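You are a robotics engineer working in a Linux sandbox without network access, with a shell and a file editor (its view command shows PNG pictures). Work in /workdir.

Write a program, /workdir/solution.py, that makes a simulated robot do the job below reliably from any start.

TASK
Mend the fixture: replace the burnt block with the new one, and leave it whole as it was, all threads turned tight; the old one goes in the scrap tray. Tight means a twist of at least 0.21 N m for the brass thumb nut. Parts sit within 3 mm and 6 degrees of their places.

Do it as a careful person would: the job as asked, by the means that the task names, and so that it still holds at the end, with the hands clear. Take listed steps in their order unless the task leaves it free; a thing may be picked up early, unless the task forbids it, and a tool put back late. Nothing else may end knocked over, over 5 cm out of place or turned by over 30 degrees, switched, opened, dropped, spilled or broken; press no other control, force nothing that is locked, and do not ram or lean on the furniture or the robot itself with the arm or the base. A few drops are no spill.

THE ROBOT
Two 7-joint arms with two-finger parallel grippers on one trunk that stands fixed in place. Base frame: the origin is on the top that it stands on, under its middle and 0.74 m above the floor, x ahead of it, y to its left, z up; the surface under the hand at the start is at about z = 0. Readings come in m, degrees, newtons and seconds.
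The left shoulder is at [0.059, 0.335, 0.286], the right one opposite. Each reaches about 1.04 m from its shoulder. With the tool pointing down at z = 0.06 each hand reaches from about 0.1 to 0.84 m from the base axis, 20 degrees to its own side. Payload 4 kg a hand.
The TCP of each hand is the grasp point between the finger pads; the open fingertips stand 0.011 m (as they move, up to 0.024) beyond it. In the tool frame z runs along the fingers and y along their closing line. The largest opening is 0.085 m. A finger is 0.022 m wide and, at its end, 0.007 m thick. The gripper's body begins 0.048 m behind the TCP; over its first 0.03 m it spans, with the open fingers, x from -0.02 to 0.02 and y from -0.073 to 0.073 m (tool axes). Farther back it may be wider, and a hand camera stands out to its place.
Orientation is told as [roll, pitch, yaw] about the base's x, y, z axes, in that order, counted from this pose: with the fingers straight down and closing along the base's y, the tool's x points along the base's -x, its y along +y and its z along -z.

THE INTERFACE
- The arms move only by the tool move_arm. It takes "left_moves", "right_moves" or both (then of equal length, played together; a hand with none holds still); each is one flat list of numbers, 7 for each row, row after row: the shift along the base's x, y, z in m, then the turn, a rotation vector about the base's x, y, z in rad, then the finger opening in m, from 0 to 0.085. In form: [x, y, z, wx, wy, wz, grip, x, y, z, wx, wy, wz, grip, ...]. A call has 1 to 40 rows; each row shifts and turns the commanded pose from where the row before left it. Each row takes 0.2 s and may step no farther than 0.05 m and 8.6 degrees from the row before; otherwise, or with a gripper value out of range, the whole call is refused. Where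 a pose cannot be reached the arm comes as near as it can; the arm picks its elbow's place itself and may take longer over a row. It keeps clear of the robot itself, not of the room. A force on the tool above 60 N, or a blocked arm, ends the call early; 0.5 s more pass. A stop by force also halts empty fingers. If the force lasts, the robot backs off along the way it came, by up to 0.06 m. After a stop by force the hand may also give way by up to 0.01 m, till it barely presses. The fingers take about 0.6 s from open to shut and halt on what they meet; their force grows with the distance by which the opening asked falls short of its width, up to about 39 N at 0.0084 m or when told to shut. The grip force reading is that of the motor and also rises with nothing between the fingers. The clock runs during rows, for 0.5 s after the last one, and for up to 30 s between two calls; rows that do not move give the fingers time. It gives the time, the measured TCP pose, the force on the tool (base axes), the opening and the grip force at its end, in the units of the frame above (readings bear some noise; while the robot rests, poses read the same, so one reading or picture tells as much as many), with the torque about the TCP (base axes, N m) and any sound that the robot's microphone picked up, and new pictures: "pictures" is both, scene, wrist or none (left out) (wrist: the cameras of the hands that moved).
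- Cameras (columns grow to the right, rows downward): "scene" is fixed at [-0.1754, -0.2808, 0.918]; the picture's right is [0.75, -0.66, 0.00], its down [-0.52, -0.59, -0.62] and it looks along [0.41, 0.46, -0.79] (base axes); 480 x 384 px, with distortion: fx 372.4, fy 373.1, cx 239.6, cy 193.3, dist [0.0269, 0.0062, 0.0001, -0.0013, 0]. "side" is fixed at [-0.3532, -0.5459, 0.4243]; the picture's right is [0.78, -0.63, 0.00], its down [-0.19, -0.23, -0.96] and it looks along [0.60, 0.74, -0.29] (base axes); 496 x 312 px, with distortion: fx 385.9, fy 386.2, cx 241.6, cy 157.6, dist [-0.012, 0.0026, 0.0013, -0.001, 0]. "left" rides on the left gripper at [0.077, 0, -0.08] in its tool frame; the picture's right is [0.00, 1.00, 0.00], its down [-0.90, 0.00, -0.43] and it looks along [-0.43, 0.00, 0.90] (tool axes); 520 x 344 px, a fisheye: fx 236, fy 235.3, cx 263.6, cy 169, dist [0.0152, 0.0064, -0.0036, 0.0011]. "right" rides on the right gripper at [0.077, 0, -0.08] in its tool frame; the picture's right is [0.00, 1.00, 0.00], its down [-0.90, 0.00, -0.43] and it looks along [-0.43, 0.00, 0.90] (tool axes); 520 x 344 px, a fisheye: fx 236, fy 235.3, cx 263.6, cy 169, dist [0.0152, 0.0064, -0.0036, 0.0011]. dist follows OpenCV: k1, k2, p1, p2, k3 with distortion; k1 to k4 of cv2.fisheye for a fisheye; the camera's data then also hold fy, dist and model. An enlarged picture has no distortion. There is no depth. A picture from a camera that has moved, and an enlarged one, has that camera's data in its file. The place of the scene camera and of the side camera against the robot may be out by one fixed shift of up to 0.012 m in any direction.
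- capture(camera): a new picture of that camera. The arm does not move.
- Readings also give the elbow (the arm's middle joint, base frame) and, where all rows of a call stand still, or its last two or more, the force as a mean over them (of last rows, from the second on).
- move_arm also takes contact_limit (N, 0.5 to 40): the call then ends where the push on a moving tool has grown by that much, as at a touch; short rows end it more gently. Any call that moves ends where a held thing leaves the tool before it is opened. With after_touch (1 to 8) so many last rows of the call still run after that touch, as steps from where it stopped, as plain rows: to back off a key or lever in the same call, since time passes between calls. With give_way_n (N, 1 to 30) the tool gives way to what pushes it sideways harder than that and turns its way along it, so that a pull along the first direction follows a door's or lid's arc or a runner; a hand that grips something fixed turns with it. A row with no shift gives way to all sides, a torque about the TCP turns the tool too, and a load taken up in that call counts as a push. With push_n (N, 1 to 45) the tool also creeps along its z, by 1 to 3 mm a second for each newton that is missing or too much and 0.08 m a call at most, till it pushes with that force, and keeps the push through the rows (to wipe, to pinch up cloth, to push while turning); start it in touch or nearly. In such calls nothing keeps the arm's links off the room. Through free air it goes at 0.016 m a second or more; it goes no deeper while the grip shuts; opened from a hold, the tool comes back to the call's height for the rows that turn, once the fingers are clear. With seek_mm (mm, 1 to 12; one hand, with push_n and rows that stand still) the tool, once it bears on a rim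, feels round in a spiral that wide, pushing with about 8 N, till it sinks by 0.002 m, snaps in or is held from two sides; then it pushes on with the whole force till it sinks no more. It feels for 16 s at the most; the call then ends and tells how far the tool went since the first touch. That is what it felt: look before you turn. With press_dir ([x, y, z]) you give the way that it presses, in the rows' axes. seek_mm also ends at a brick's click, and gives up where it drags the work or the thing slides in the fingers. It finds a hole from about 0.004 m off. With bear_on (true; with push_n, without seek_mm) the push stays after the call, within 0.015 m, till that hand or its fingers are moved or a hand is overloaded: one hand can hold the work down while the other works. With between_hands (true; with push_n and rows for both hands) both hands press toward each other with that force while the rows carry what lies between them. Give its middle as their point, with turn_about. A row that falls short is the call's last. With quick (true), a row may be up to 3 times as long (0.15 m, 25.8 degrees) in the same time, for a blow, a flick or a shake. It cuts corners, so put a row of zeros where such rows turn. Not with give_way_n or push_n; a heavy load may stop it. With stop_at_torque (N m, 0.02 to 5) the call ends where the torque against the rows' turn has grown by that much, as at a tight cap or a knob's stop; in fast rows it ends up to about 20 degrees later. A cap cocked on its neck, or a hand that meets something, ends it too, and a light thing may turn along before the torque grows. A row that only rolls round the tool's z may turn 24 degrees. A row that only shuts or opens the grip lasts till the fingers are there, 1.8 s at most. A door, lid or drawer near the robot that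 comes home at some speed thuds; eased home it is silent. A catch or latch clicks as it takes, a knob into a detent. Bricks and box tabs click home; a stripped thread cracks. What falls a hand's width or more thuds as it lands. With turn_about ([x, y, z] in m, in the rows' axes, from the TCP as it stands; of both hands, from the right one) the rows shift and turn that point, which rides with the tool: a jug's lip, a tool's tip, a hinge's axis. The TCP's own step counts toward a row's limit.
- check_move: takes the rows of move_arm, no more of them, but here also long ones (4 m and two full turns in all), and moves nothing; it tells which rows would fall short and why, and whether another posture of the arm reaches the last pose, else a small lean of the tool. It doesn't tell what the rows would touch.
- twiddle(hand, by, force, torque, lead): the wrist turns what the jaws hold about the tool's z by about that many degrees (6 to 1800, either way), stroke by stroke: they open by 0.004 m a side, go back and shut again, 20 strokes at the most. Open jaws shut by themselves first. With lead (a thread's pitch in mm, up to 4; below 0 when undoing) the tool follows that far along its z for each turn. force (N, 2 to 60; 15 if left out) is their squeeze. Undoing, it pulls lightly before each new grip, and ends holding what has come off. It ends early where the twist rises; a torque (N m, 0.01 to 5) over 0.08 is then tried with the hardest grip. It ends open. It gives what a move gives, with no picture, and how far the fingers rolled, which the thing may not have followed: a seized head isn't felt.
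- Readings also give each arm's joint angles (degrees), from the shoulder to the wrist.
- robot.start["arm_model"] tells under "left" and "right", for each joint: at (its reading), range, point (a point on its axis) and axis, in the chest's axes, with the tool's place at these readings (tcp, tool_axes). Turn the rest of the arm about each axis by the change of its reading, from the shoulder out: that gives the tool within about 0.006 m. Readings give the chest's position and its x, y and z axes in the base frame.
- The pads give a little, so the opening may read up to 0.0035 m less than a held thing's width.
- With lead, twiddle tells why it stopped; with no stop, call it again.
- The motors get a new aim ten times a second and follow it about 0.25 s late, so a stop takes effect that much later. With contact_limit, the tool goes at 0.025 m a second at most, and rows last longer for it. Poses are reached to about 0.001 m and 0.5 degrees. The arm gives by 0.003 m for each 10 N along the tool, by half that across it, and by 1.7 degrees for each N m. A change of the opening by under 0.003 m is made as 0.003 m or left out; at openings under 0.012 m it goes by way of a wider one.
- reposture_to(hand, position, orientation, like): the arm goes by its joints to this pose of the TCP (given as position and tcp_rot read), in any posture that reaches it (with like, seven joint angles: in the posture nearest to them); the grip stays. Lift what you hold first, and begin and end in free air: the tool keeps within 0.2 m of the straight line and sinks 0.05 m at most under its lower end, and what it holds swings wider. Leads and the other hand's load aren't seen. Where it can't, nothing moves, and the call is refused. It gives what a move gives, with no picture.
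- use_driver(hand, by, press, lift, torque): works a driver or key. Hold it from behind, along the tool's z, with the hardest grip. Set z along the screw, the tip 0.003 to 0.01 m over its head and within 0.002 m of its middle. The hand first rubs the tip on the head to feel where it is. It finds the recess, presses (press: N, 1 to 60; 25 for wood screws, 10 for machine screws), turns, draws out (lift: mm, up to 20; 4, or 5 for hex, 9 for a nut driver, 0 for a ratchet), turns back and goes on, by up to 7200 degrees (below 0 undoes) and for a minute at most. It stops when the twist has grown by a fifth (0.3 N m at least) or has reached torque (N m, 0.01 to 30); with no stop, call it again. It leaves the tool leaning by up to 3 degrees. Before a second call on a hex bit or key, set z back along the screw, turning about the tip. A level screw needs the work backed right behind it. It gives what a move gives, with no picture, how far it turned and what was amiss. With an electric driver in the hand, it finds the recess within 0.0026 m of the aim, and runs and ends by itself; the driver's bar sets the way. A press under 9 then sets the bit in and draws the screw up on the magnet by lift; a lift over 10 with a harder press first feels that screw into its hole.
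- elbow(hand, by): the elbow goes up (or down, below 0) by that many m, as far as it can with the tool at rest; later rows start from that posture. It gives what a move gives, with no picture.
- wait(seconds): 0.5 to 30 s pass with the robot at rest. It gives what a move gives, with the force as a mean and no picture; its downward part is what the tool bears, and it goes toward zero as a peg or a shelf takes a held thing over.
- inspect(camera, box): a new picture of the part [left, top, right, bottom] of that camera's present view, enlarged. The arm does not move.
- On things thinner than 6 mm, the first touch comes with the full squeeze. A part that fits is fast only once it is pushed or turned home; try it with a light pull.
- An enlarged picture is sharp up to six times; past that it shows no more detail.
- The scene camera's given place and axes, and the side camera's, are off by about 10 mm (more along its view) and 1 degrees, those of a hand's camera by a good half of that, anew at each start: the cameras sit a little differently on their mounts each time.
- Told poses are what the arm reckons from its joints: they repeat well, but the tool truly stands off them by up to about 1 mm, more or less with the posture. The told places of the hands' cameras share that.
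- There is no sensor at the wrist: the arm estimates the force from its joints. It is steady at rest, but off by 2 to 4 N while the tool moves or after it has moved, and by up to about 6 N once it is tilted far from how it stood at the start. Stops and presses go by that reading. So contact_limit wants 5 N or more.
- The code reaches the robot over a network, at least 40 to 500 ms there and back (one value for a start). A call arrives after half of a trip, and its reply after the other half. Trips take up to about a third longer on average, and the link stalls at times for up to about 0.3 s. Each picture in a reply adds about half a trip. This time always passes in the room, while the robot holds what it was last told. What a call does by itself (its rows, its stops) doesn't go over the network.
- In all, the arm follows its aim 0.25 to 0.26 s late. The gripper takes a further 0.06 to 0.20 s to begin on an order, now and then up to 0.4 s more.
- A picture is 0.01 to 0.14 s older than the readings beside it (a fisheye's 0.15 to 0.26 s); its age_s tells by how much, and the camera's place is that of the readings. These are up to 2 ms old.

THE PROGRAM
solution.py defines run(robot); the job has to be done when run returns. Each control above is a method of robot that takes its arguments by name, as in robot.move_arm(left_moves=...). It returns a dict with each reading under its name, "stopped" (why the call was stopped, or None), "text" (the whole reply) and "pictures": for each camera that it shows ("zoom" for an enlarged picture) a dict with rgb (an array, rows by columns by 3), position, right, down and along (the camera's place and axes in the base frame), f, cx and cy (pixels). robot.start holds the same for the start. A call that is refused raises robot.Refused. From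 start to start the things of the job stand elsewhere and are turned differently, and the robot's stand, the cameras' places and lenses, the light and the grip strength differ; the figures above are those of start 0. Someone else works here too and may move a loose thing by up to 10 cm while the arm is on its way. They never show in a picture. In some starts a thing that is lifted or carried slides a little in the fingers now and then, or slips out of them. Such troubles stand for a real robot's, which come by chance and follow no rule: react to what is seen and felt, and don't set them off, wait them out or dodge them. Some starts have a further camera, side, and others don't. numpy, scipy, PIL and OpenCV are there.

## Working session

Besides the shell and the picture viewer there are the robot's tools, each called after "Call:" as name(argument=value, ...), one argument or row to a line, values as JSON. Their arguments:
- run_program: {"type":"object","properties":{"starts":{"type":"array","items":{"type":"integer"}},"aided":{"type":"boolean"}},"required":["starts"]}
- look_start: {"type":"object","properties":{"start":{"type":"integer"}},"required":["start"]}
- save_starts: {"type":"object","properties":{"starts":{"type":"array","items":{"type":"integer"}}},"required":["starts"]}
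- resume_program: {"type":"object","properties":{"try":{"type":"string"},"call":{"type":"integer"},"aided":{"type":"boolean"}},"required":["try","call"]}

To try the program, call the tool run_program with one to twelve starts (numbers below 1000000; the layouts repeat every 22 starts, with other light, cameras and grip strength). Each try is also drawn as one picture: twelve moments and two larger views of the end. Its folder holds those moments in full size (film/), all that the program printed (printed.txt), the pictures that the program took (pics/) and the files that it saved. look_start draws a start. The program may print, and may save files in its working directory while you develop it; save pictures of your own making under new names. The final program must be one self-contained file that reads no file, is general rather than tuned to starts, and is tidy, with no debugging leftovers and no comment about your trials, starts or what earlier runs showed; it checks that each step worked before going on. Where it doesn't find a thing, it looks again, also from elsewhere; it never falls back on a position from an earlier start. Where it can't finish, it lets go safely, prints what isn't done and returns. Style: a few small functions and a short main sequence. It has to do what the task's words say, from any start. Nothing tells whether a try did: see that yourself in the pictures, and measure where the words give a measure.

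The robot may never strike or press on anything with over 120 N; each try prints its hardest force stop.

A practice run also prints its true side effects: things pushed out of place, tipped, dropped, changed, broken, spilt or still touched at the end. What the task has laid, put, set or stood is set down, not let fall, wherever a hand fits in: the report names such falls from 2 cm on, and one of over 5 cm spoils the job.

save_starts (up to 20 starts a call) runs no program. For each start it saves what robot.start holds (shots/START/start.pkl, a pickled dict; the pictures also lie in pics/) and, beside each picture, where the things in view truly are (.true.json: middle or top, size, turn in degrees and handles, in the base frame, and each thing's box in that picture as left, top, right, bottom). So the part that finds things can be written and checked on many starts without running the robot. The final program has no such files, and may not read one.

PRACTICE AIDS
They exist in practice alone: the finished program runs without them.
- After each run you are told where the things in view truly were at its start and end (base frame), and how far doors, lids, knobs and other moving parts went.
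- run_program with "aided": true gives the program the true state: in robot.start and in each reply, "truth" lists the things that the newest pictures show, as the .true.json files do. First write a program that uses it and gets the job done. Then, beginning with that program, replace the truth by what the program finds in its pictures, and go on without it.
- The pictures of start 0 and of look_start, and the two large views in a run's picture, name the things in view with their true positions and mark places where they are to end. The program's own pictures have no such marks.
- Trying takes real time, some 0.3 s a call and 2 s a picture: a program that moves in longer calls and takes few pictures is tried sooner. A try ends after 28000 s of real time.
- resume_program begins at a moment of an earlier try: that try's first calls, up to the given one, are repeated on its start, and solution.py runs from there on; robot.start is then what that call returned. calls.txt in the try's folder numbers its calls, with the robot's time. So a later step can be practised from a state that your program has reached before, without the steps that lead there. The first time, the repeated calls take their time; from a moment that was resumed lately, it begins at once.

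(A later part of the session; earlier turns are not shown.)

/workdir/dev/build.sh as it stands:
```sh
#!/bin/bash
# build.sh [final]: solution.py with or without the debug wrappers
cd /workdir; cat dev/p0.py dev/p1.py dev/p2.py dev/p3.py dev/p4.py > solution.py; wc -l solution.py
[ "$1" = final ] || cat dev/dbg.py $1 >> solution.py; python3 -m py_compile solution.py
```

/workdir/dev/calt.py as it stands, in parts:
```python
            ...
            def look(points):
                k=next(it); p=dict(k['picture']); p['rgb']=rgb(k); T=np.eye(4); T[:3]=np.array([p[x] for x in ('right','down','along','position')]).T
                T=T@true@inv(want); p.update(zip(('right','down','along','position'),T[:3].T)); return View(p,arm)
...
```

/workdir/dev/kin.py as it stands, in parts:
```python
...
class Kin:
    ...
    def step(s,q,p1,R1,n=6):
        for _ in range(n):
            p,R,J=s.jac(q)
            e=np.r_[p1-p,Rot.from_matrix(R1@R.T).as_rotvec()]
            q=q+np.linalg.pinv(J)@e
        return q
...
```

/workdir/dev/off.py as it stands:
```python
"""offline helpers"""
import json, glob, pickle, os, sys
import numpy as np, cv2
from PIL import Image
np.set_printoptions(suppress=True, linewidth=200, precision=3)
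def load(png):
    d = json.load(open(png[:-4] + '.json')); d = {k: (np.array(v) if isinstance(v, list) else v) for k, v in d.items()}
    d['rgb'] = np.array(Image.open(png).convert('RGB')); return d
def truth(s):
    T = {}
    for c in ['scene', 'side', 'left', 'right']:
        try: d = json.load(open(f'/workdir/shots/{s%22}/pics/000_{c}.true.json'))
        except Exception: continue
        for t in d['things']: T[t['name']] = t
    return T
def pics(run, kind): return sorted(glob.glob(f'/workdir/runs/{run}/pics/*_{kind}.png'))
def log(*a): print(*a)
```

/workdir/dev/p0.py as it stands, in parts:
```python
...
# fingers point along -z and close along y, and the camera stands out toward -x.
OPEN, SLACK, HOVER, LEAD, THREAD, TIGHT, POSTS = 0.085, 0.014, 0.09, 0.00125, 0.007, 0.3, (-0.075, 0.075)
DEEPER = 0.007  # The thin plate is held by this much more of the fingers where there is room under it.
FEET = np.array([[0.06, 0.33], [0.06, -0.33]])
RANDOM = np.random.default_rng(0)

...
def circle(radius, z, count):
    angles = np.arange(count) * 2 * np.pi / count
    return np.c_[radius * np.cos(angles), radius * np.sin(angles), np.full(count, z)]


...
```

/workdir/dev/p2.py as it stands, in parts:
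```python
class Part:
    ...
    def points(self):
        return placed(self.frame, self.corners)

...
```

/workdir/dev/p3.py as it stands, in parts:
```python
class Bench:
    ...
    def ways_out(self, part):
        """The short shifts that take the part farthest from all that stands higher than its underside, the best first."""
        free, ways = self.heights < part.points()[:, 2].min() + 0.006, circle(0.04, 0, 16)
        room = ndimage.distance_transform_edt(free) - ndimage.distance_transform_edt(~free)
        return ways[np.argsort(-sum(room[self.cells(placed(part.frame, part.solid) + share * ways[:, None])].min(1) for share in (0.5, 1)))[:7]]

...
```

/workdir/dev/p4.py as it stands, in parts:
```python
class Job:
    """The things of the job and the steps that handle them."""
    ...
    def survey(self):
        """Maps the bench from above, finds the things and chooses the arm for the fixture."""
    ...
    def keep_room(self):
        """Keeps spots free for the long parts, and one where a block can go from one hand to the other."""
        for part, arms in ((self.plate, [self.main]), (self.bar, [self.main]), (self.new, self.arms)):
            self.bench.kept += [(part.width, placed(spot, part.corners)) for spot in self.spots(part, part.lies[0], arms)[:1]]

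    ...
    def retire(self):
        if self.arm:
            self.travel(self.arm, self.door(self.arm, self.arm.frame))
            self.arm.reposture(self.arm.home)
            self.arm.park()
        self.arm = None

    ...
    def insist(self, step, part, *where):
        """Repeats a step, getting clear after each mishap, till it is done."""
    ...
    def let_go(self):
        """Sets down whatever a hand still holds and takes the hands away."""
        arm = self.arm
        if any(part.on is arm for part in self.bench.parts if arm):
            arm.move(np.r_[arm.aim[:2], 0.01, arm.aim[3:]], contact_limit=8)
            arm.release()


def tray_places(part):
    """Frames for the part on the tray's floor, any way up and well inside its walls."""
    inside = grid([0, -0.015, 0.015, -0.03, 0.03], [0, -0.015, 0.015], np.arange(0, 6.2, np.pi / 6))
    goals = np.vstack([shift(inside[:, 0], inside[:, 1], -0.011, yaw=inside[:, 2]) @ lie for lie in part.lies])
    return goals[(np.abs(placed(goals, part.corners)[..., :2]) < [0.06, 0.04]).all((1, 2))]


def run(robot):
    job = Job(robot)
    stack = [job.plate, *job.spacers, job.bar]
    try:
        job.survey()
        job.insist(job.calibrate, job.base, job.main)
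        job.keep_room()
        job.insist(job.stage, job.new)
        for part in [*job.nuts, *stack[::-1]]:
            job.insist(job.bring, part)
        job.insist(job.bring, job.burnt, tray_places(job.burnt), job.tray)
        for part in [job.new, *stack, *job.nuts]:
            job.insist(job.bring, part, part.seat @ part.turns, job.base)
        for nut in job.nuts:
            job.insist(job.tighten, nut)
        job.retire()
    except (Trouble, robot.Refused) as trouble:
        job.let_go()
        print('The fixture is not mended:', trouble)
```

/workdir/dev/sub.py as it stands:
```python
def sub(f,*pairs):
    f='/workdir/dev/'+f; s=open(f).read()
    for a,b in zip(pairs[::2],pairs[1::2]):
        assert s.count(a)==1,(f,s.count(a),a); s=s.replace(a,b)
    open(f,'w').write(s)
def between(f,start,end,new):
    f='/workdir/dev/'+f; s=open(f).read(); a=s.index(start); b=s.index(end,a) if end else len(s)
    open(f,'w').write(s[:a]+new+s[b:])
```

```bash
cd /workdir; grep -n -i -E "above 60|exceed|force on the tool" runs/038_start13/log.txt | cut -c1-260 | head; n=$(grep -n -i -E "above 60|exceed|force on the tool" runs/038_start13/log.txt | head -1 | cut -d: -f1); sed -n "$((n-22)),$((n+6))p" runs/038_start13/log.txt | cut -c1-260
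```

```text
983:   r 842 1952.6 [306.  120.2  35.3] [-0.2  0.  14.9] F [-0.2  0.4  1.4] T -0.08 o 0.0 28.2 q [ 62  46   1  92  -1  42 134] stopped in row 4 (right hand): the force on the tool passed its limit at 60 N (the readings are from after the stop)
   l 825 1913.2 [249.7 330.1 449.7] [  0.   -0.1 180. ] F [-1.6 -0.5 -2. ] T -0.11 o 85.2 0.0 q [  0 -16   0  93   0 103   0] 
   l 826 1915.8 [309.8 330.1 669.8] [  0.1  31.5 179.9] F [-1.8  1.8 -0.6] T -0.46 o 85.2 0.1 q [  0 -16   1  55   0 109   0] 
   r 827 1918.5 [ 249.2 -329.9  449.8] [   0.1    0.2 -179.9] F [ 1.4 -0.5  2. ] T -0.01 o 85.2 0.1 q [  0 -16   0  94   0 103   0] 
   r 828 1922.0 [ 173.2 -141.5  279.8] [   0.    -0.2 -121.2] F [ 0.1 -0.2  1. ] T -0.02 o 85.2 0.0 q [ 56 -10  -2 121   0  70   1] 
   r 829 1925.8 [214.7 -71.8 239.7] [ -0.1  -0.1 -82.4] F [ 0.4 -0.9  1.1] T -0.11 o 0.0 27.6 q [ 58   4  -1 116   0  60  39] 
   r 830 1928.3 [263.2   7.7 179.1] [ -0.2   0.2 -38.4] F [ 0.4 -0.7  0. ] T 0.02 o 0.0 28.0 q [ 55  20  -5 107   2  53  81] 
   r 831 1930.8 [304.6  78.  127.7] [-0.2  0.1  0. ] F [ 0.5 -0.7  1.2] T 0.15 o 0.0 27.8 q [ 50  35 -14  95  10  52 112] 
   r 832 1934.4 [304.9  77.9  70.4] [-0.1  0.1  0.1] F [ 1.  -1.1  0.6] T -0.02 o 0.0 27.9 q [ 51  40 -12  98  12  43 111] stopped in row 3 (right hand): CONTACT
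TROUBLE the hand cannot get down | nest plate [305  78   6] lean 0 e [ 5.   4.5 16. ] yaw 8.3 tilt 43
   r 833 1935.6 [304.9  77.9  70.6] [0.  0.1 0.1] F [ 1.  -1.1  0.6] T -0.03 o 14.0 0.0 q [ 51  40 -12  98  12  43 111] 
   r 834 1937.0 [304.8  77.4 141.6] [0.  0.1 0.1] F [ 1.1 -0.3  0.7] T -0.07 o 14.0 0.1 q [ 49  34 -15  94  10  53 112] 
== bring nest plate 1937.0
plan 56 none
plan 676 none
== drag nest plate 1937.0
   r 835 1939.8 [304.  115.4 130.2] [ 0.1  0.2 15.1] F [ 1.6 -0.6  0. ] T 0.01 o 0.0 28.3 q [ 50  39 -19  88  14  56 123] 
   r 836 1941.6 [303.6 116.2 129.9] [-0.2  0.  14.9] F [0.6 0.  1.3] T 0.04 o 0.0 28.1 q [ 62  37   0  89   0  55 134] 
   r 837 1946.1 [303.8 115.3  37.4] [ 0.2  0.3 14.9] F [ 0.  -0.2  0.5] T -0.07 o 0.0 27.8 q [ 61  45   1  93  -1  42 135] 
   r 838 1947.3 [304.3 115.7  37. ] [ 0.2  0.2 14.9] F [0.5 0.  1. ] T -0.01 o 0.0 28.3 q [ 61  45   1  93  -1  42 135] 
   r 839 1948.5 [304.3 115.6  38.1] [ 0.2  0.2 14.9] F [0.8 0.3 0.6] T -0.12 o 0.0 28.1 q [ 61  45   1  93  -1  42 135] 
   r 840 1949.7 [304. 116.  37.] [-0.2  0.  14.9] F [1.6 0.4 0.6] T -0.1 o 0.0 28.7 q [ 62  45   1  93  -1  42 134] 
   r 841 1951.0 [304.  116.6  35.3] [-0.2  0.  14.9] F [-0.2  0.2  0.5] T -0.05 o 0.0 27.9 q [ 62  46   1  93  -1  42 134] stopped in row 2 (right hand): CONTACT
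   r 842 1952.6 [306.  120.2  35.3] [-0.2  0.  14.9] F [-0.2  0.4  1.4] T -0.08 o 0.0 28.2 q [ 62  46   1  92  -1  42 134] stopped in row 4 (right hand): the force on the tool passed its limit at 60 N (the readings are from after the stop)
TROUBLE there is no way to move the nest plate | nest plate [305  78   6] lean 0 e [10.   9.5  0. ] yaw 8.3 tilt 0
   r 843 1954.0 [306.  120.2  35.2] [-0.2  0.  14.9] F [ 0.3 -0.1  0.1] T -0.02 o 14.0 0.1 q [ 62  46   1  92  -1  42 134] 
   r 844 1955.4 [306.3 120.3 105.3] [-0.2  0.  14.9] F [0.6 0.  0.8] T -0.22 o 14.0 0.1 q [ 61  40   0  89   0  52 133] 
== bring nest plate 1955.4
== find nest plate 1955.4
   r 845 1958.1 [305.2  77.2 200.2] [  0.1  -0.1 -16.3] F [0.  0.9 0. ] T -0.03 o 85.2 0.1 q [ 64  28   8  90  -4  62 109] 
```

```bash
cd /workdir; for s in 1 7 12 13 215; do echo "== $s"; grep -E "^FOUND (press|nest)|^== drag|^FORCED|^TROUBLE" runs/038_start$s/log.txt | sed -E 's/TROUBLE (there is no way to move).*/noway/; s/TROUBLE ([^|]*)\|.*/T:\1/; s/FOUND (press bar|nest plate) (\[[^]]*\]) lean ([0-9]+).*tilt (.*)/F\2 \3\/\4/; s/== drag.*/drag/' | tr '\n' ' ' | sed 's/drag noway/D/g' | cut -c1-1900; echo; done
```

```text
== 1
FORCED press bar [ 0.27  -0.048  0.188] T:the arm was stopped on its way  F[310 -89  -3] 0/180 D F[ 328 -110   13] 0/180 T:the arm was stopped on its way  F[ 328 -110   -3] 0/174 D F[ 325 -145   13] 0/180 D F[ 323 -186   -3] 0/180 D F[ 335 -208   13] 0/180 D F[ 345 -235   13] 0/180 D F[ 342 -267   13] 0/180 D F[ 330 -300   13] 0/180 D F[ 318 -330   13] 0/180 D F[ 319 -329   -3] 0/180 D F[ 315 -322   13] 0/180 D F[ 319 -329   -3] 0/180 D F[ 315 -322   13] 0/180 D F[ 320 -322   13] 0/180 D F[ 322 -328   -3] 0/180 D F[ 320 -322   13] 0/180 D F[ 322 -328   -3] 0/180 D F[ 320 -322   13] 0/180 D F[ 322 -328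   -3] 0/180 D F[ 318 -322   13] 0/180 D F[ 322 -328   -3] 0/180 D F[ 320 -322   13] 0/180 D 

== 7
FORCED press bar [ 0.313 -0.041  0.187] T:the arm was stopped on its way  F[346 -52  -3] 0/180 D F[347 -57  -3] 0/180 D F[351 -63  -3] 0/180 D F[363 -89  -3] 0/180 D F[ 364 -117   -3] 0/180 D F[ 331 -194   -3] 0/180 D F[ 348 -212   -3] 0/180 D F[ 358 -239   -3] 0/180 D F[ 357 -268   -3] 0/180 D F[ 363 -290   -3] 0/180 D F[ 380 -307   -3] 0/180 D T:the press bar is not to be seen  T:the press bar is not to be seen  F[ 387 -330   -3] 0/180 D F[ 383 -358   -3] 0/180 D F[ 395 -336   -3] 0/180 D T:the press bar is not to be seen  T:there is no clear way  T:the press bar is not to be seen  T:the press bar is not to be seen  F[ 391 -365   -3] 0/180 D T:the press bar is not to be seen  T:the press bar is not to be seen  

== 12
T:the arm was stopped on its way  T:the arm was stopped on its way  FORCED press bar [0.249 0.218 0.186] T:the arm was stopped on its way  F[294 225  -3] 0/180 D F[296 182  -3] 0/180 D F[296 182  -3] 0/180 D F[296 182  -3] 0/180 D F[296 182  -3] 0/180 D F[296 182  -3] 0/180 D F[296 178  -3] 0/180 D F[296 178  -3] 0/180 D F[296 178  -3] 0/180 drag T:the hand cannot get down  drag T:the hand cannot get down  D F[292 224  -3] 0/180 D F[290 250  -3] 0/180 D F[287 276  -3] 0/180 D F[277 302  -3] 0/180 FORCED nest plate [0.082 0.15  0.144] T:the arm was stopped on its way  F[ 82 150  37] 20/20 T:the arm was stopped on its way  T:the spacer is not where it was  FORCED press bar [0.249 0.221 0.178] T:the arm was stopped on its way  F[293 219  -3] 0/180 D F[296 191  -3] 0/180 D F[296 191  -3] 0/180 D F[295 191  -3] 0/180 D F[295 191  -3] 0/180 D F[296 189  -3] 0/180 D F[296 188  -3] 0/180 D F[296 187  -3] 0/180 D F[296 183  -3] 0/180 D F[297 181  -3] 0/180 D F[296 181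  -3] 0/180 D F[297 181  -3] 0/180 D F[300 150  -3] 0/180 D F[301 120  -3] 0/180 D F[302 148  -3] 0/180 D F[303 112  -3] 0/180 D F[300 136  -3] 0/180 D F[301 106  -3] 0/180 D F[303 133  -3] 0/180 D F[302 101  -3] 0/180 D F[300 130  -3] 0/180 D F[300 130  -3] 0/180 D F[302 101  -3] 0/180 D 

== 13
FORCED press bar [0.205 0.124 0.189] T:the arm was stopped on its way  F[91 56 13] 0/0 FORCED nest plate [0.263 0.116 0.181] T:the arm was stopped on its way  F[321 124  38] 26/25 D F[344 133   6] 0/0 D F[332  98   6] 0/0 D F[332  80   6] 0/0 D F[328 121   6] 0/0 D F[339 118   6] 0/0 D F[326  86   6] 0/0 D F[324  81   6] 0/0 D F[322 105   6] 0/0 D F[320 112   6] 0/0 D F[320  87   6] 0/0 D F[320  87   6] 0/0 D F[335  75   6] 0/0 D T:the nest plate is not to be seen  T:the nest plate is not to be seen  F[305  78   6] 0/57 drag T:the hand cannot get down  D F[312  95   6] 0/0 D F[315  95   6] 0/0 D F[317  94   6] 0/0 D F[333  54   6] 0/0 D F[334  48   6] 0/0 D F[325  50   6] 0/0 D 

== 215
FORCED press bar [0.31  0.027 0.101] T:the arm was stopped on its way  F[305  33  13] 0/0 FORCED nest plate [0.24  0.139 0.182] T:the arm was stopped on its way  T:the nest plate is not to be seen  F[307 128  15] 24/22 D F[299 106   6] 0/0 D F[290  80   6] 0/0 D F[283  57   6] 0/0 D F[273  30  22] 9/9 D T:the nest plate is not to be seen  F[265  -5   6] 0/37 D F[255 -27   6] 0/0 D F[235 -49  18] 30/29 T:the hand cannot get down  T:the fingers missed the nest plate  F[235 -49  18] 30/29 T:the hand cannot get down  D F[238 -50   6] 0/0 FORCED nest plate [0.14  0.145 0.139] T:the arm was stopped on its way  F[ 80 152   6] 0/0 T:the spacer is not where it was  T:the spacer did not come away  T:the spacer did not go down  T:the press bar has been moved  FORCED press bar [0.268 0.073 0.197] T:the arm was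 stopped on its way  F[283  52  13] 0/0 D T:the press bar is not to be seen  T:the press bar is not to be seen  T:the press bar is not to be seen  F[311  41  14] 61/90 D T:the press bar is not to be seen  T:the press bar is not to be seen  T:the press bar is not to be seen  T:the press bar is not to be seen  T:the press bar is not to be seen  F[307  28  14] 61/90 D T:the press bar is not to be seen  F[318  35  22] 84/90 D T:the press bar is not to be seen  T:the press bar is not to be seen  T:the press bar is not to be seen  F[311  37  14] 64/90 D T:the press bar is not to be seen  T:the press bar is not to be seen  F[383 -87  11] 49/90 D T:the press bar is not to be seen  F[ 372 -128   15] 56/90 D 
```

```bash
cd /workdir/dev; python3 - <<'E'
from sub import sub, between
between('p0.py', "OPEN, SLACK, HOVER", "RANDOM =", """OPEN = 0.085  # The widest opening of the fingers.
SLACK = 0.014  # How much wider than a part they open.
DEEPER = 0.007  # The thin plate is held by this much more of the fingers where there is room under it.
HOVER = 0.09  # How high above a hold the hand stops to look.
LEAD, THREAD = 0.00125, 0.007  # How far a thumb nut goes in one turn, and from loose to tight.
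TIGHT = 0.3  # The twist in N m up to which it is turned: well over the 0.21 that is asked for.
POSTS = (-0.075, 0.075)  # Where the posts stand along the fixture's base.
FEET = np.array([[0.06, 0.33], [0.06, -0.33]])  # Where the arms stand.
""")
sub('p3.py', """        free, ways = self.heights < part.points()[:, 2].min() + 0.006, circle(0.04, 0, 16)
""", """        free, ways = (self.heights < part.points()[:, 2].min() + 0.006) & (self.ceiling > 1), circle(0.04, 0, 16)
""", "farthest from all that stands higher than its underside, the best first", "farthest from overhangs and from all that stands higher than its underside, the best first")
between('p4.py', "def run(robot):", None, '''def steps_of(job):
    """The steps of the job in their order: the name of each, what does it and with what."""
    stack = [job.plate, *job.spacers, job.bar]
    return [('fetch the new block', job.stage, job.new),
            *((f'take off the {part.name}', job.bring, part) for part in [*job.nuts, *stack[::-1]]),
            ('scrap the burnt block', job.bring, job.burnt, tray_places(job.burnt), job.tray),
            *((f'fit the {part.name}', job.bring, part, part.seat @ part.turns, job.base) for part in [job.new, *stack, *job.nuts]),
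            *(('tighten the thumb nut', job.tighten, nut) for nut in job.nuts)]


def run(robot):
    job = Job(robot)
    steps = steps_of(job)
    try:
        job.survey()
        job.insist(job.calibrate, job.base, job.main)
        job.keep_room()
        while steps:
            job.insist(*steps[0][1:])
            steps.pop(0)
        job.retire()
    except (Trouble, robot.Refused) as trouble:
        job.let_go()
        print(f'Stopped: {trouble}. Not done:', ', '.join(step[0] for step in steps) or 'take the hands away')
''')
sub('p4.py', '"""Sets down whatever a hand still holds and takes the hands away."""', '"""Sets down whatever a hand still holds and draws that hand up."""')
E
cat mock.py | head -80; cat all.txt | tr '\n' ' '
```

```text
import sys,re,time,types; sys.path.insert(0,'/workdir/dev')
from off import *
from multiprocessing import Pool
LOG=[]
os.chdir('/tmp')
for f in ('p0','p1','p2','p3','p4','dbg'): exec(compile(open(f'/workdir/dev/{f}.py').read(),f,'exec'))
def log(*a): LOG.append(' '.join(map(str,a)))
Arm.look=Arm.look.__wrapped__; Part.fit=lambda p,views,at,*a,**k:(1,at)
HP=hand_points(0.085,0)
class Robot:
    class Refused(Exception): pass
    def __init__(s,run,start):
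        s.start=pickle.load(open(f'/workdir/shots/{start%22}/start.pkl','rb')); s.st=dict(s.start); s.run=run; s.job=None
        from kin import Kin
        s.kin={h:Kin(s.start,h) for h in ('left','right')}; s.q={h:np.radians(s.start[h+'_joint angles']) for h in s.kin}; s.events=[]; s.dev=[0]; s.front=0.382 if start%22 in (6,12,18) else 0.432
    def reply(s,side,text=''):
        s.st[side+'_joint angles']=np.degrees(s.q[side]); s.st['text']='chest axes'+text; return dict(s.st)
    def check(s,side,q):
        k=s.kin[side]; P=k.fk(q)[2]; e,w=P[3],P[5]; out=[]
        over=(q<k.lim[:,0])|(q>k.lim[:,1])
        if over.any(): out.append(f'LIMIT{over.argmax()+1}')
        line=np.vstack([np.linspace(P[1],e,12),np.linspace(e,w,12)])
        if ((abs(line[:,1])<0.025)&(line[:,0]<0.005)).any(): out.append('MAST')
        if ((line[:,0]>s.front-0.05)&(line[:,2]>0.25)&(line[:,2]<0.65)).any(): out.append('CAB')
        if line[12:,2].min()<0.15 or e[2]<0.33: out.append('LOW')
        if (norm(line[:,:2]-FEET[1 if side=='left' else 0],axis=1)<0.11).any(): out.append('COL')
        return out
    def move_arm(s,**k):
        side='left' if 'left_moves' in k else 'right'; rows=np.reshape(k[side+'_moves'],(-1,7)); assert len(rows)<=40
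        if 'push_n' in k: s.pushed=rows[:,:3].sum(0)
        assert (norm(rows[:,:3],axis=1)<=0.05).all() and (norm(rows[:,3:6],axis=1)<=0.15).all(), rows
        R=Rotation.from_euler('xyz',s.st[side+'_tcp_rot'],degrees=True); p=np.array(s.st[side+'_position']); text=''; K=s.kin[side]
        for r in rows:
            R1,p1=Rotation.from_rotvec(r[3:6])*R,p+r[:3]
            q=K.step(s.q[side],p1,R1.as_matrix()@np.diag([-1.,1,-1]),2) if r[:6].any() else s.q[side]
            bad=s.check(side,q) if s.job.main else []
            H=np.eye(4); H[:3,:3]=R1.as_matrix(); H[:3,3]=p1; pts=placed(H,HP); d=norm(pts[:,:2]-FEET[1 if side=='left' else 0],axis=1)
            if ((d<0.060)&(pts[:,2]>0.225)).any(): bad.append('SHO')
            for part in s.job.bench.parts:
                if part.on in s.job.arms and part.on.side==side and norm(placed(H@part.local,part.solid)[:,None,:2]-FEET,axis=2).min()<0.06 and p1[2]>0.08: s.events.append('LOAD'); log('EVENT LOAD',p1.round(3))
            if bad:
                s.events.append(bad[0]); log('EVENT',bad,side,p1.round(3),R1.as_euler('xyz',degrees=True).round(),np.degrees(q).round()); text='out of reach'; break
            R,p,s.q[side]=R1,p1,q
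        s.st[side+'_position']=p; s.st[side+'_tcp_rot']=R.as_euler('xyz',degrees=True); s.st['time']+=0.2*len(rows)+0.8
        s.st[side+'_opening']=rows[-1,6]+0.008
        return s.reply(side,text)
    def reposture_to(s,hand,position,orientation,like):
        q0,p0=s.q[hand],np.array(s.st[hand+'_position'])
        s.q[hand]=s.kin[hand].step(np.radians(like),np.array(position),Rotation.from_euler('xyz',orientation,degrees=True).as_matrix()@np.diag([-1.,1,-1]))
        if norm(p0-position)<0.002 and s.job.main:
            d=s.kin[hand].fk((q0+s.q[hand])/2)[0]-p0; s.dev.append(norm(d)); log('recentre',np.degrees(q0).round(),(d*1000).round(1))
            if norm(d)>0.015: s.events.append('DEV'); log('EVENT DEV')
        s.st[hand+'_position']=np.array(position); s.st[hand+'_tcp_rot']=orientation; s.st['time']+=5; return s.reply(hand)
    def twiddle(s,hand,**k): return dict(s.reply(hand),stopped='rose to the torque')
    def capture(s,camera): return {'pictures':{camera:load(pics(s.run,camera)[1 if s.run<'013' else 1])}}
def one(run):
    start=int(run.split('start')[1]); LOG.clear(); r=Robot(run,start); T=truth(start); t0=time.time(); errs=[]
    init=Job.__init__
    def init2(self,robot): init(self,robot); r.job=self
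    def calibrate(self,thing,arm):
        end=0.7*thing.corners[:,0].max()
        for x,z,wrist in ((0, 0.19, 0), (0, 0.19, 2.1), (-end, 0.16, 1), (end, 0.16, -1), (0, 0.19, -2.1)):
            self.travel(arm, self.upright(arm, shift(z=z) @ thing.frame @ shift(x), wrist, 0.01), OPEN)
        arm.calibrated=True
        if thing is not self.base: return True
        for part,name in ((self.tray,'scrap tray'),(self.base,'fixture base'),(self.new,'new block')):
            t=T[name]; c=t.get('centre',t.get('top')); errs.append(f"{norm(part.frame[:2,3]-c[:2])*1000:.0f}/{(np.degrees(pose_of(part.frame)[5])-t['yaw']+90)%180-90:.0f}")
            part.note(shift(c[0],c[1],yaw=np.radians(t['yaw']))@part.lies[0])
        errs.append([round(np.degrees(np.ptp(self.sweep(n)[:,5]))) for n in self.nuts]); return True
    if os.environ.get('FLIP'):
        ins=Job.insist
        def insist(self,step,part,*w):
            part.face_down=part in (self.plate,self.bar); ins(self,step,part,*w)
        Job.insist=insist
    look=Arm.look
    Job.__init__=init2; Job.calibrate=calibrate; Job.locate=lambda *a:True
    Arm.look=lambda s,points=None: look(s) if points is None else types.SimpleNamespace(fit=lambda p,at,*a,**k:(at,1))
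    import io,contextlib,traceback
    out=io.StringIO()
    with contextlib.redirect_stdout(out):
025_start22 025_start23 026_start46 025_start25 025_start26 025_start27 025_start28 025_start29 026_start30 026_start31 025_start32 025_start33 025_start34 026_start35 025_start36 026_start37 026_start38 019_start17 025_start40 026_start41 012_start21 
```

```bash
cd /workdir/dev; time python3 mock.py 025_start22 025_start23 026_start46 025_start25 2>&1 | cut -c1-250; cd /workdir; dev/build.sh final; python3 -m pyflakes solution.py 2>&1 | head; awk 'length>160' solution.py | wc -l
```

```text
22 llrnrrrnrrrrrrrrrr [15, 15, '-', '-', 15, 15, 15] ['8/2', '10/3', '8/6', [275, 275], [0, 0], [144, 144, 128, 0, 1561, 4, 2]] [] rc 39 5 main ri t 1331.2000000000019 troubles 0 [] cpu 38
23 llrrrrrrrrrrrrrr [30] ['5/2', '5/-1', '4/-0', [275, 275], [0, 0], [894, 894, 582, 380, 284, 486, 482]] [] rc 26 3 main ri t 1231.6000000000017 troubles 0 [] cpu 39
46 lllllllllllllll [30] ['18/1', '12/2', '11/-3', [275, 275], [0, 0], [1483, 1297, 1278, 1004, 1218, 1187, 889]] [] rc 15 2 main le t 1076.0000000000025 troubles 0 [] cpu 39
25 rrllllllllllllll [] ['4/2', '8/-2', '2/-1', [275, 275], [0, 0], [1198, 1198, 1086, 994, 340, 1056, 1051]] [] rc 23 4 main le t 1182.2000000000023 troubles 0 [] cpu 42
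1079 solution.py
python3.13: No module named pyflakes
1
real	1m21.845s
user	2m25.823s
sys	0m10.966s
```

Call:
run_program(
  starts=[231,232,233,234,235,236,237,238,239,240,241,242],
  aided=false,
)

```text
start 231: the program ran to its end; ended at 1650 s after 638 calls; force stops 0; side effects: none; picture: runs/039_start231/film.png
truly, at the start (base frame, m): fixture base middle [0.192, -0.123, 0.071], turned 59.0 degrees; new block middle [0.159, 0.103, 0.015], turned 140.0 degrees; blue nest plate middle [0.192, -0.123, 0.083], turned 59.0 degrees; black spacer middle [0.153, -0.187, 0.1], turned 59.0 degrees; black spacer middle [0.231, -0.059, 0.1], turned 59.0 degrees; press bar middle [0.192, -0.123, 0.112], turned 59.0 degrees; brass thumb nut middle [0.153, -0.187, 0.133], turned 59.0 degrees; brass thumb nut middle [0.231, -0.059, 0.133], turned 59.0 degrees; burnt block middle [0.192, -0.123, 0.067], turned 59.0 degrees; scrap tray top [0.015, 0.16, 0.004], turned 90.0 degrees
truly, at the end (base frame, m): fixture base middle [0.192, -0.123, 0.071], turned 59.0 degrees; new block middle [0.192, -0.124, 0.067], turned -122.0 degrees; blue nest plate middle [0.192, -0.123, 0.083], turned 59.0 degrees; black spacer middle [0.153, -0.187, 0.1], turned -145.0 degrees; black spacer middle [0.231, -0.059, 0.1], turned 170.0 degrees; press bar middle [0.193, -0.123, 0.112], turned 59.0 degrees; brass thumb nut middle [0.153, -0.187, 0.133], turned -91.0 degrees; brass thumb nut middle [0.231, -0.059, 0.133], turned 0.0 degrees; burnt block middle [0.015, 0.16, 0.019], turned -180.0 degrees; scrap tray top [0.015, 0.16, 0.004], turned 90.0 degrees
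truly, parts that move: bottom left small parts cabinet drawer slides from 0 (shut) to 125 (open) mm: 0 at the start, 0 to 0 on the way, 0 at the end; bottom second small parts cabinet drawer slides from 0 (shut) to 125 (open) mm: 0 at the start, 0 to 0 on the way, 0 at the end

start 232: the program ran to its end; ended at 1762 s after 684 calls; force stops 0; side effects: none; picture: runs/039_start232/film.png
truly, at the start (base frame, m): fixture base middle [0.196, 0.114, 0.071], turned -101.0 degrees; new block middle [0.011, -0.134, 0.015], turned 63.0 degrees; blue nest plate middle [0.196, 0.114, 0.083], turned -101.0 degrees; black spacer middle [0.21, 0.188, 0.1], turned -101.0 degrees; black spacer middle [0.182, 0.04, 0.1], turned -101.0 degrees; press bar middle [0.196, 0.114, 0.112], turned -101.0 degrees; brass thumb nut middle [0.21, 0.188, 0.133], turned -101.0 degrees; brass thumb nut middle [0.182, 0.04, 0.133], turned -101.0 degrees; burnt block middle [0.196, 0.114, 0.067], turned -101.0 degrees; scrap tray top [0.185, -0.16, 0.004], turned -90.0 degrees; bottom second small parts cabinet drawer middle [0.515, -0.002, 0.339], slid to 0.0 (shut 0.0, open 0.125); bottom left small parts cabinet drawer middle [0.515, 0.095, 0.339], slid to 0.0 (shut 0.0, open 0.125); bottom third small parts cabinet drawer middle [0.515, -0.099, 0.339], slid to 0.0 (shut 0.0, open 0.125); third second small parts cabinet drawer middle [0.515, -0.002, 0.412], slid to 0.0 (shut 0.0, open 0.125); third left small parts cabinet drawer middle [0.515, 0.095, 0.412], slid to 0.0 (shut 0.0, open 0.125); third third small parts cabinet drawer middle [0.515, -0.099, 0.412], slid to 0.0 (shut 0.0, open 0.125)
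truly, at the end (base frame, m): fixture base middle [0.196, 0.114, 0.071], turned -101.0 degrees; new block middle [0.196, 0.115, 0.067], turned -101.0 degrees; blue nest plate middle [0.196, 0.114, 0.083], turned -100.0 degrees; black spacer middle [0.21, 0.189, 0.1], turned 65.0 degrees; black spacer middle [0.183, 0.041, 0.1], turned -100.0 degrees; press bar middle [0.196, 0.115, 0.112], turned -100.0 degrees; brass thumb nut middle [0.21, 0.188, 0.133], turned 133.0 degrees; brass thumb nut middle [0.182, 0.041, 0.133], turned 131.0 degrees; burnt block middle [0.185, -0.129, 0.019], turned -180.0 degrees; scrap tray top [0.185, -0.16, 0.004], turned -90.0 degrees; top right small parts cabinet drawer middle [0.515, -0.196, 0.558], slid to 0.0 (shut 0.0, open 0.125); second right small parts cabinet drawer middle [0.515, -0.196, 0.485], slid to 0.0 (shut 0.0, open 0.125); top third small parts cabinet drawer middle [0.515, -0.099, 0.558], slid to 0.0 (shut 0.0, open 0.125); top left small parts cabinet drawer middle [0.515, 0.095, 0.558], slid to 0.0 (shut 0.0, open 0.125); third right small parts cabinet drawer middle [0.515, -0.196, 0.412], slid to 0.0 (shut 0.0, open 0.125); second third small parts cabinet drawer middle [0.515, -0.099, 0.485], slid to 0.0 (shut 0.0, open 0.125)
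truly, parts that move: bottom second small parts cabinet drawer slides from 0 (shut) to 125 (open) mm: 0 at the start, 0 to 0 on the way, 0 at the end; bottom left small parts cabinet drawer slides from 0 (shut) to 125 (open) mm: 0 at the start, 0 to 0 on the way, 0 at the end; bottom third small parts cabinet drawer slides from 0 (shut) to 125 (open) mm: 0 at the start, 0 to 0 on the way, 0 at the end; third second small parts cabinet drawer slides from 0 (shut) to 125 (open) mm: 0 at the start, 0 to 0 on the way, 0 at the end; third left small parts cabinet drawer slides from 0 (shut) to 125 (open) mm: 0 at the start, 0 to 0 on the way, 0 at the end; third third small parts cabinet drawer slides from 0 (shut) to 125 (open) mm: 0 at the start, 0 to 0 on the way, 0 at the end; second second small parts cabinet drawer slides from 0 (shut) to 125 (open) mm: 0 at the start, 0 to 0 on the way, 0 at the end; second right small parts cabinet drawer slides from 0 (shut) to 125 (open) mm: 0 at the start, 0 to 0 on the way, 0 at the end

start 233: the program ran to its end; ended at 1752 s after 697 calls; force stops 0; side effects: none; picture: runs/039_start233/film.png
truly, at the start (base frame, m): fixture base middle [0.219, 0.119, 0.071], turned -80.0 degrees; new block middle [0.104, -0.185, 0.015], turned -103.0 degrees; blue nest plate middle [0.219, 0.119, 0.083], turned -80.0 degrees; black spacer middle [0.205, 0.192, 0.1], turned -80.0 degrees; black spacer middle [0.232, 0.045, 0.1], turned -80.0 degrees; press bar middle [0.219, 0.119, 0.112], turned -80.0 degrees; brass thumb nut middle [0.205, 0.192, 0.133], turned -80.0 degrees; brass thumb nut middle [0.232, 0.045, 0.133], turned -80.0 degrees; burnt block middle [0.219, 0.119, 0.067], turned -80.0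 degrees; scrap tray top [0.235, -0.21, 0.004], turned -90.0 degrees; third second small parts cabinet drawer middle [0.565, -0.052, 0.412], slid to 0.0 (shut 0.0, open 0.125); bottom second small parts cabinet drawer middle [0.565, -0.052, 0.339], slid to 0.0 (shut 0.0, open 0.125); third third small parts cabinet drawer middle [0.565, -0.149, 0.412], slid to 0.0 (shut 0.0, open 0.125); bottom third small parts cabinet drawer middle [0.565, -0.149, 0.339], slid to 0.0 (shut 0.0, open 0.125); third left small parts cabinet drawer middle [0.565, 0.045, 0.412], slid to 0.0 (shut 0.0, open 0.125); second second small parts cabinet drawer middle [0.565, -0.052, 0.485], slid to 0.0 (shut 0.0, open 0.125)
truly, at the end (base frame, m): fixture base middle [0.219, 0.118, 0.071], turned -79.0 degrees; new block middle [0.219, 0.119, 0.067], turned -79.0 degrees; blue nest plate middle [0.218, 0.118, 0.083], turned -79.0 degrees; black spacer middle [0.205, 0.192, 0.1], turned 57.0 degrees; black spacer middle [0.233, 0.044, 0.1], turned 143.0 degrees; press bar middle [0.219, 0.118, 0.112], turned -79.0 degrees; brass thumb nut middle [0.205, 0.192, 0.133], turned -163.0 degrees; brass thumb nut middle [0.232, 0.045, 0.133], turned 153.0 degrees; burnt block middle [0.236, -0.18, 0.019], turned 180.0 degrees; scrap tray top [0.235, -0.21, 0.004], turned -90.0 degrees; top right small parts cabinet drawer middle [0.565, -0.246, 0.558], slid to 0.0 (shut 0.0, open 0.125); second right small parts cabinet drawer middle [0.565, -0.246, 0.485], slid to 0.0 (shut 0.0, open 0.125); top third small parts cabinet drawer middle [0.565, -0.149, 0.558], slid to 0.0 (shut 0.0, open 0.125); second third small parts cabinet drawer middle [0.565, -0.149, 0.485], slid to 0.0 (shut 0.0, open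 0.125); third right small parts cabinet drawer middle [0.565, -0.246, 0.412], slid to 0.0 (shut 0.0, open 0.125); top second small parts cabinet drawer middle [0.565, -0.052, 0.558], slid to 0.0 (shut 0.0, open 0.125)
truly, parts that move: third second small parts cabinet drawer slides from 0 (shut) to 125 (open) mm: 0 at the start, 0 to 0 on the way, 0 at the end; bottom second small parts cabinet drawer slides from 0 (shut) to 125 (open) mm: 0 at the start, 0 to 0 on the way, 0 at the end; third third small parts cabinet drawer slides from 0 (shut) to 125 (open) mm: 0 at the start, 0 to 0 on the way, 0 at the end; bottom third small parts cabinet drawer slides from 0 (shut) to 125 (open) mm: 0 at the start, 0 to 0 on the way, 0 at the end; third left small parts cabinet drawer slides from 0 (shut) to 125 (open) mm: 0 at the start, 0 to 0 on the way, 0 at the end; second second small parts cabinet drawer slides from 0 (shut) to 125 (open) mm: 0 at the start, 0 to 0 on the way, 0 at the end; second right small parts cabinet drawer slides from 0 (shut) to 125 (open) mm: 0 at the start, 0 to 0 on the way, 0 at the end; third right small parts cabinet drawer slides from 0 (shut) to 125 (open) mm: 0 at the start, 0 to 0 on the way, 0 at the end

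start 234: the program ran to its end; ended at 1627 s after 734 calls; force stops 0; side effects: none; picture: runs/039_start234/film.png
truly, at the start (base frame, m): fixture base middle [0.252, 0.059, 0.071], turned -77.0 degrees; new block middle [0.059, -0.139, 0.015], turned 133.0 degrees; blue nest plate middle [0.252, 0.059, 0.083], turned -77.0 degrees; black spacer middle [0.234, 0.132, 0.1], turned -77.0 degrees; black spacer middle [0.269, -0.014, 0.1], turned -77.0 degrees; press bar middle [0.252, 0.059, 0.112], turned -77.0 degrees; brass thumb nut middle [0.234, 0.132, 0.133], turned -77.0 degrees; brass thumb nut middle [0.269, -0.014, 0.133], turned -77.0 degrees; burnt block middle [0.252, 0.059, 0.067], turned -77.0 degrees; scrap tray top [0.235, -0.31, 0.004], turned -90.0 degrees; third third small parts cabinet drawer middle [0.565, -0.248, 0.412], slid to 0.0 (shut 0.0, open 0.125); bottom third small parts cabinet drawer middle [0.565, -0.248, 0.339], slid to 0.0 (shut 0.0, open 0.125); third second small parts cabinet drawer middle [0.565, -0.151, 0.412], slid to 0.0 (shut 0.0, open 0.125); bottom second small parts cabinet drawer middle [0.565, -0.151, 0.339], slid to 0.0 (shut 0.0, open 0.125); second third small parts cabinet drawer middle [0.565, -0.248, 0.485], slid to 0.0 (shut 0.0, open 0.125); second second small parts cabinet drawer middle [0.565, -0.151, 0.485], slid to 0.0 (shut 0.0, open 0.125)
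truly, at the end (base frame, m): fixture base middle [0.252, 0.059, 0.071], turned -77.0 degrees; new block middle [0.252, 0.059, 0.067], turned 103.0 degrees; blue nest plate middle [0.252, 0.059, 0.083], turned 103.0 degrees; black spacer middle [0.235, 0.132, 0.1], turned -74.0 degrees; black spacer middle [0.268, -0.014, 0.1], turned -75.0 degrees; press bar middle [0.252, 0.06, 0.112], turned -77.0 degrees; brass thumb nut middle [0.234, 0.132, 0.133], turned -174.0 degrees; brass thumb nut middle [0.269, -0.014, 0.133], turned 145.0 degrees; burnt block middle [0.246, -0.295, 0.024], turned -90.0 degrees; scrap tray top [0.235, -0.31, 0.004], turned -90.0 degrees; top right small parts cabinet drawer middle [0.565, -0.346, 0.558], slid to 0.0 (shut 0.0, open 0.125); top third small parts cabinet drawer middle [0.565, -0.248, 0.558], slid to 0.0 (shut 0.0, open 0.125); second right small parts cabinet drawer middle [0.565, -0.346, 0.485], slid to 0.0 (shut 0.0, open 0.125); second third small parts cabinet drawer middle [0.565, -0.248, 0.485], slid to 0.0 (shut 0.0, open 0.125); top second small parts cabinet drawer middle [0.565, -0.151, 0.558], slid to 0.0 (shut 0.0, open 0.125); second second small parts cabinet drawer middle [0.565, -0.151, 0.485], slid to 0.0 (shut 0.0, open 0.125)
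truly, parts that move: third third small parts cabinet drawer slides from 0 (shut) to 125 (open) mm: 0 at the start, 0 to 0 on the way, 0 at the end; bottom third small parts cabinet drawer slides from 0 (shut) to 125 (open) mm: 0 at the start, 0 to 0 on the way, 0 at the end; third second small parts cabinet drawer slides from 0 (shut) to 125 (open) mm: 0 at the start, 0 to 0 on the way, 0 at the end; bottom second small parts cabinet drawer slides from 0 (shut) to 125 (open) mm: 0 at the start, 0 to 0 on the way, 0 at the end; second third small parts cabinet drawer slides from 0 (shut) to 125 (open) mm: 0 at the start, 0 to 0 on the way, 0 at the end; second second small parts cabinet drawer slides from 0 (shut) to 125 (open) mm: 0 at the start, 0 to 0 on the way, 0 at the end; second right small parts cabinet drawer slides from 0 (shut) to 125 (open) mm: 0 at the start, 0 to 0 on the way, 0 at the end; third right small parts cabinet drawer slides from 0 (shut) to 125 (open) mm: 0 at the start, 0 to 0 on the way, 0 at the end

start 235: the program ran to its end; ended at 1546 s after 710 calls; force stops 0; side effects: none; picture: runs/039_start235/film.png
truly, at the start (base frame, m): fixture base middle [0.175, 0.144, 0.071], turned -49.0 degrees; new block middle [0.066, -0.198, 0.015], turned -117.0 degrees; blue nest plate middle [0.175, 0.144, 0.083], turned -49.0 degrees; black spacer middle [0.125, 0.2, 0.1], turned -49.0 degrees; black spacer middle [0.224, 0.087, 0.1], turned -49.0 degrees; press bar middle [0.175, 0.144, 0.112], turned -49.0 degrees; brass thumb nut middle [0.125, 0.2, 0.133], turned -49.0 degrees; brass thumb nut middle [0.224, 0.087, 0.133], turned -49.0 degrees; burnt block middle [0.175, 0.144, 0.067], turned -49.0 degrees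; scrap tray top [0.22, -0.121, 0.004], turned 69.0 degrees; third left small parts cabinet drawer middle [0.565, 0.045, 0.412], slid to 0.0 (shut 0.0, open 0.125); bottom left small parts cabinet drawer middle [0.565, 0.045, 0.339], slid to 0.0 (shut 0.0, open 0.125); second left small parts cabinet drawer middle [0.565, 0.045, 0.485], slid to 0.0 (shut 0.0, open 0.125); third second small parts cabinet drawer middle [0.565, -0.052, 0.412], slid to 0.0 (shut 0.0, open 0.125); bottom second small parts cabinet drawer middle [0.565, -0.052, 0.339], slid to 0.0 (shut 0.0, open 0.125); second second small parts cabinet drawer middle [0.565, -0.052, 0.485], slid to 0.0 (shut 0.0, open 0.125)
truly, at the end (base frame, m): fixture base middle [0.174, 0.144, 0.071], turned -49.0 degrees; new block middle [0.174, 0.144, 0.067], turned -49.0 degrees; blue nest plate middle [0.174, 0.144, 0.083], turned -49.0 degrees; black spacer middle [0.125, 0.201, 0.1], turned -74.0 degrees; black spacer middle [0.223, 0.087, 0.1], turned -157.0 degrees; press bar middle [0.175, 0.144, 0.112], turned -49.0 degrees; brass thumb nut middle [0.125, 0.2, 0.133], turned 49.0 degrees; brass thumb nut middle [0.224, 0.087, 0.133], turned -175.0 degrees; burnt block middle [0.231, -0.093, 0.019], turned -21.0 degrees; scrap tray top [0.22, -0.121, 0.004], turned 69.0 degrees; top right small parts cabinet drawer middle [0.565, -0.246, 0.558], slid to 0.0 (shut 0.0, open 0.125); second right small parts cabinet drawer middle [0.565, -0.246, 0.485], slid to 0.0 (shut 0.0, open 0.125); top third small parts cabinet drawer middle [0.565, -0.149, 0.558], slid to 0.0 (shut 0.0, open 0.125); second third small parts cabinet drawer middle [0.565, -0.149, 0.485], slid to 0.0 (shut 0.0, open 0.125); third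 right small parts cabinet drawer middle [0.565, -0.246, 0.412], slid to 0.0 (shut 0.0, open 0.125); top second small parts cabinet drawer middle [0.565, -0.052, 0.558], slid to 0.0 (shut 0.0, open 0.125)
truly, parts that move: third left small parts cabinet drawer slides from 0 (shut) to 125 (open) mm: 0 at the start, 0 to 0 on the way, 0 at the end; bottom left small parts cabinet drawer slides from 0 (shut) to 125 (open) mm: 0 at the start, 0 to 0 on the way, 0 at the end; second left small parts cabinet drawer slides from 0 (shut) to 125 (open) mm: 0 at the start, 0 to 0 on the way, 0 at the end; third second small parts cabinet drawer slides from 0 (shut) to 125 (open) mm: 0 at the start, 0 to 0 on the way, 0 at the end; bottom second small parts cabinet drawer slides from 0 (shut) to 125 (open) mm: 0 at the start, 0 to 0 on the way, 0 at the end; second second small parts cabinet drawer slides from 0 (shut) to 125 (open) mm: 0 at the start, 0 to 0 on the way, 0 at the end; second right small parts cabinet drawer slides from 0 (shut) to 125 (open) mm: 0 at the start, 0 to 0 on the way, 0 at the end; third right small parts cabinet drawer slides from 0 (shut) to 125 (open) mm: 0 at the start, 0 to 0 on the way, 0 at the end

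start 236: the program ran to its end; ended at 1573 s after 692 calls; force stops 0; side effects: none; picture: runs/039_start236/film.png
truly, at the start (base frame, m): fixture base middle [0.156, 0.146, 0.071], turned -96.0 degrees; new block middle [0.01, -0.199, 0.015], turned -84.0 degrees; blue nest plate middle [0.156, 0.146, 0.083], turned -96.0 degrees; black spacer middle [0.165, 0.22, 0.1], turned -96.0 degrees; black spacer middle [0.148, 0.071, 0.1], turned -96.0 degrees; press bar middle [0.156, 0.146, 0.112], turned -96.0 degrees; brass thumb nut middle [0.165, 0.22, 0.133], turned -96.0 degrees; brass thumb nut middle [0.148, 0.071, 0.133], turned -96.0 degrees; burnt block middle [0.156, 0.146, 0.067], turned -96.0 degrees; scrap tray top [0.277, -0.117, 0.004], turned -94.0 degrees; bottom left small parts cabinet drawer middle [0.565, -0.055, 0.339], slid to 0.0 (shut 0.0, open 0.125); third left small parts cabinet drawer middle [0.565, -0.055, 0.412], slid to 0.0 (shut 0.0, open 0.125); second left small parts cabinet drawer middle [0.565, -0.055, 0.485], slid to 0.0 (shut 0.0, open 0.125); bottom second small parts cabinet drawer middle [0.565, -0.152, 0.339], slid to 0.0 (shut 0.0, open 0.125); leaflet middle [0.497, 0.03, 0.133], turned -93.0 degrees; third second small parts cabinet drawer middle [0.565, -0.152, 0.412], slid to 0.0 (shut 0.0, open 0.125)
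truly, at the end (base frame, m): fixture base middle [0.156, 0.146, 0.071], turned -96.0 degrees; new block middle [0.156, 0.146, 0.067], turned 84.0 degrees; blue nest plate middle [0.156, 0.145, 0.083], turned -96.0 degrees; black spacer middle [0.165, 0.22, 0.1], turned -75.0 degrees; black spacer middle [0.147, 0.071, 0.1], turned -41.0 degrees; press bar middle [0.156, 0.145, 0.112], turned -96.0 degrees; brass thumb nut middle [0.165, 0.22, 0.133], turned 138.0 degrees; brass thumb nut middle [0.148, 0.071, 0.133], turned 133.0 degrees; burnt block middle [0.279, -0.088, 0.019], turned 176.0 degrees; scrap tray top [0.277, -0.117, 0.004], turned -94.0 degrees; top right small parts cabinet drawer middle [0.565, -0.346, 0.558], slid to 0.0 (shut 0.0, open 0.125); top third small parts cabinet drawer middle [0.565, -0.249, 0.558], slid to 0.0 (shut 0.0, open 0.125); second right small parts cabinet drawer middle [0.565, -0.346, 0.485], slid to 0.0 (shut 0.0, open 0.125); second third small parts cabinet drawer middle [0.565, -0.249, 0.485], slid to 0.0 (shut 0.0, open 0.125); top second small parts cabinet drawer middle [0.565, -0.152, 0.558], slid to 0.0 (shut 0.0, open 0.125); second second small parts cabinet drawer middle [0.565, -0.152, 0.485], slid to 0.0 (shut 0.0, open 0.125)
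truly, parts that move: bottom left small parts cabinet drawer slides from 0 (shut) to 125 (open) mm: 0 at the start, 0 to 0 on the way, 0 at the end; third left small parts cabinet drawer slides from 0 (shut) to 125 (open) mm: 0 at the start, 0 to 0 on the way, 0 at the end; second left small parts cabinet drawer slides from 0 (shut) to 125 (open) mm: 0 at the start, 0 to 0 on the way, 0 at the end; bottom second small parts cabinet drawer slides from 0 (shut) to 125 (open) mm: 0 at the start, 0 to 0 on the way, 0 at the end; third second small parts cabinet drawer slides from 0 (shut) to 125 (open) mm: 0 at the start, 0 to 0 on the way, 0 at the end; second right small parts cabinet drawer slides from 0 (shut) to 125 (open) mm: 0 at the start, 0 to 0 on the way, 0 at the end; third right small parts cabinet drawer slides from 0 (shut) to 125 (open) mm: 0 at the start, 0 to 0 on the way, 0 at the end; second third small parts cabinet drawer slides from 0 (shut) to 125 (open) mm: 0 at the start, 0 to 0 on the way, 0 at the end

start 237: the program ran to its end; ended at 1448 s after 602 calls; force stops 0; side effects: none; picture: runs/039_start237/film.png
truly, at the start (base frame, m): fixture base middle [0.216, 0.128, 0.071], turned -109.0 degrees; new block middle [0.077, -0.214, 0.015], turned -135.0 degrees; blue nest plate middle [0.216, 0.128, 0.083], turned -109.0 degrees; black spacer middle [0.24, 0.199, 0.1], turned -109.0 degrees; black spacer middle [0.192, 0.057, 0.1], turned -109.0 degrees; press bar middle [0.216, 0.128, 0.112], turned -109.0 degrees; brass thumb nut middle [0.24, 0.199, 0.133], turned -109.0 degrees; brass thumb nut middle [0.192, 0.057, 0.133], turned -109.0 degrees; burnt block middle [0.216, 0.128, 0.067], turned -109.0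 degrees; scrap tray top [0.235, -0.21, 0.004], turned -90.0 degrees; bottom second small parts cabinet drawer middle [0.565, -0.052, 0.339], slid to 0.0 (shut 0.0, open 0.125); third second small parts cabinet drawer middle [0.565, -0.052, 0.412], slid to 0.0 (shut 0.0, open 0.125); bottom left small parts cabinet drawer middle [0.565, 0.045, 0.339], slid to 0.0 (shut 0.0, open 0.125); third left small parts cabinet drawer middle [0.565, 0.045, 0.412], slid to 0.0 (shut 0.0, open 0.125); second second small parts cabinet drawer middle [0.565, -0.052, 0.485], slid to 0.0 (shut 0.0, open 0.125); bottom third small parts cabinet drawer middle [0.565, -0.149, 0.339], slid to 0.0 (shut 0.0, open 0.125)
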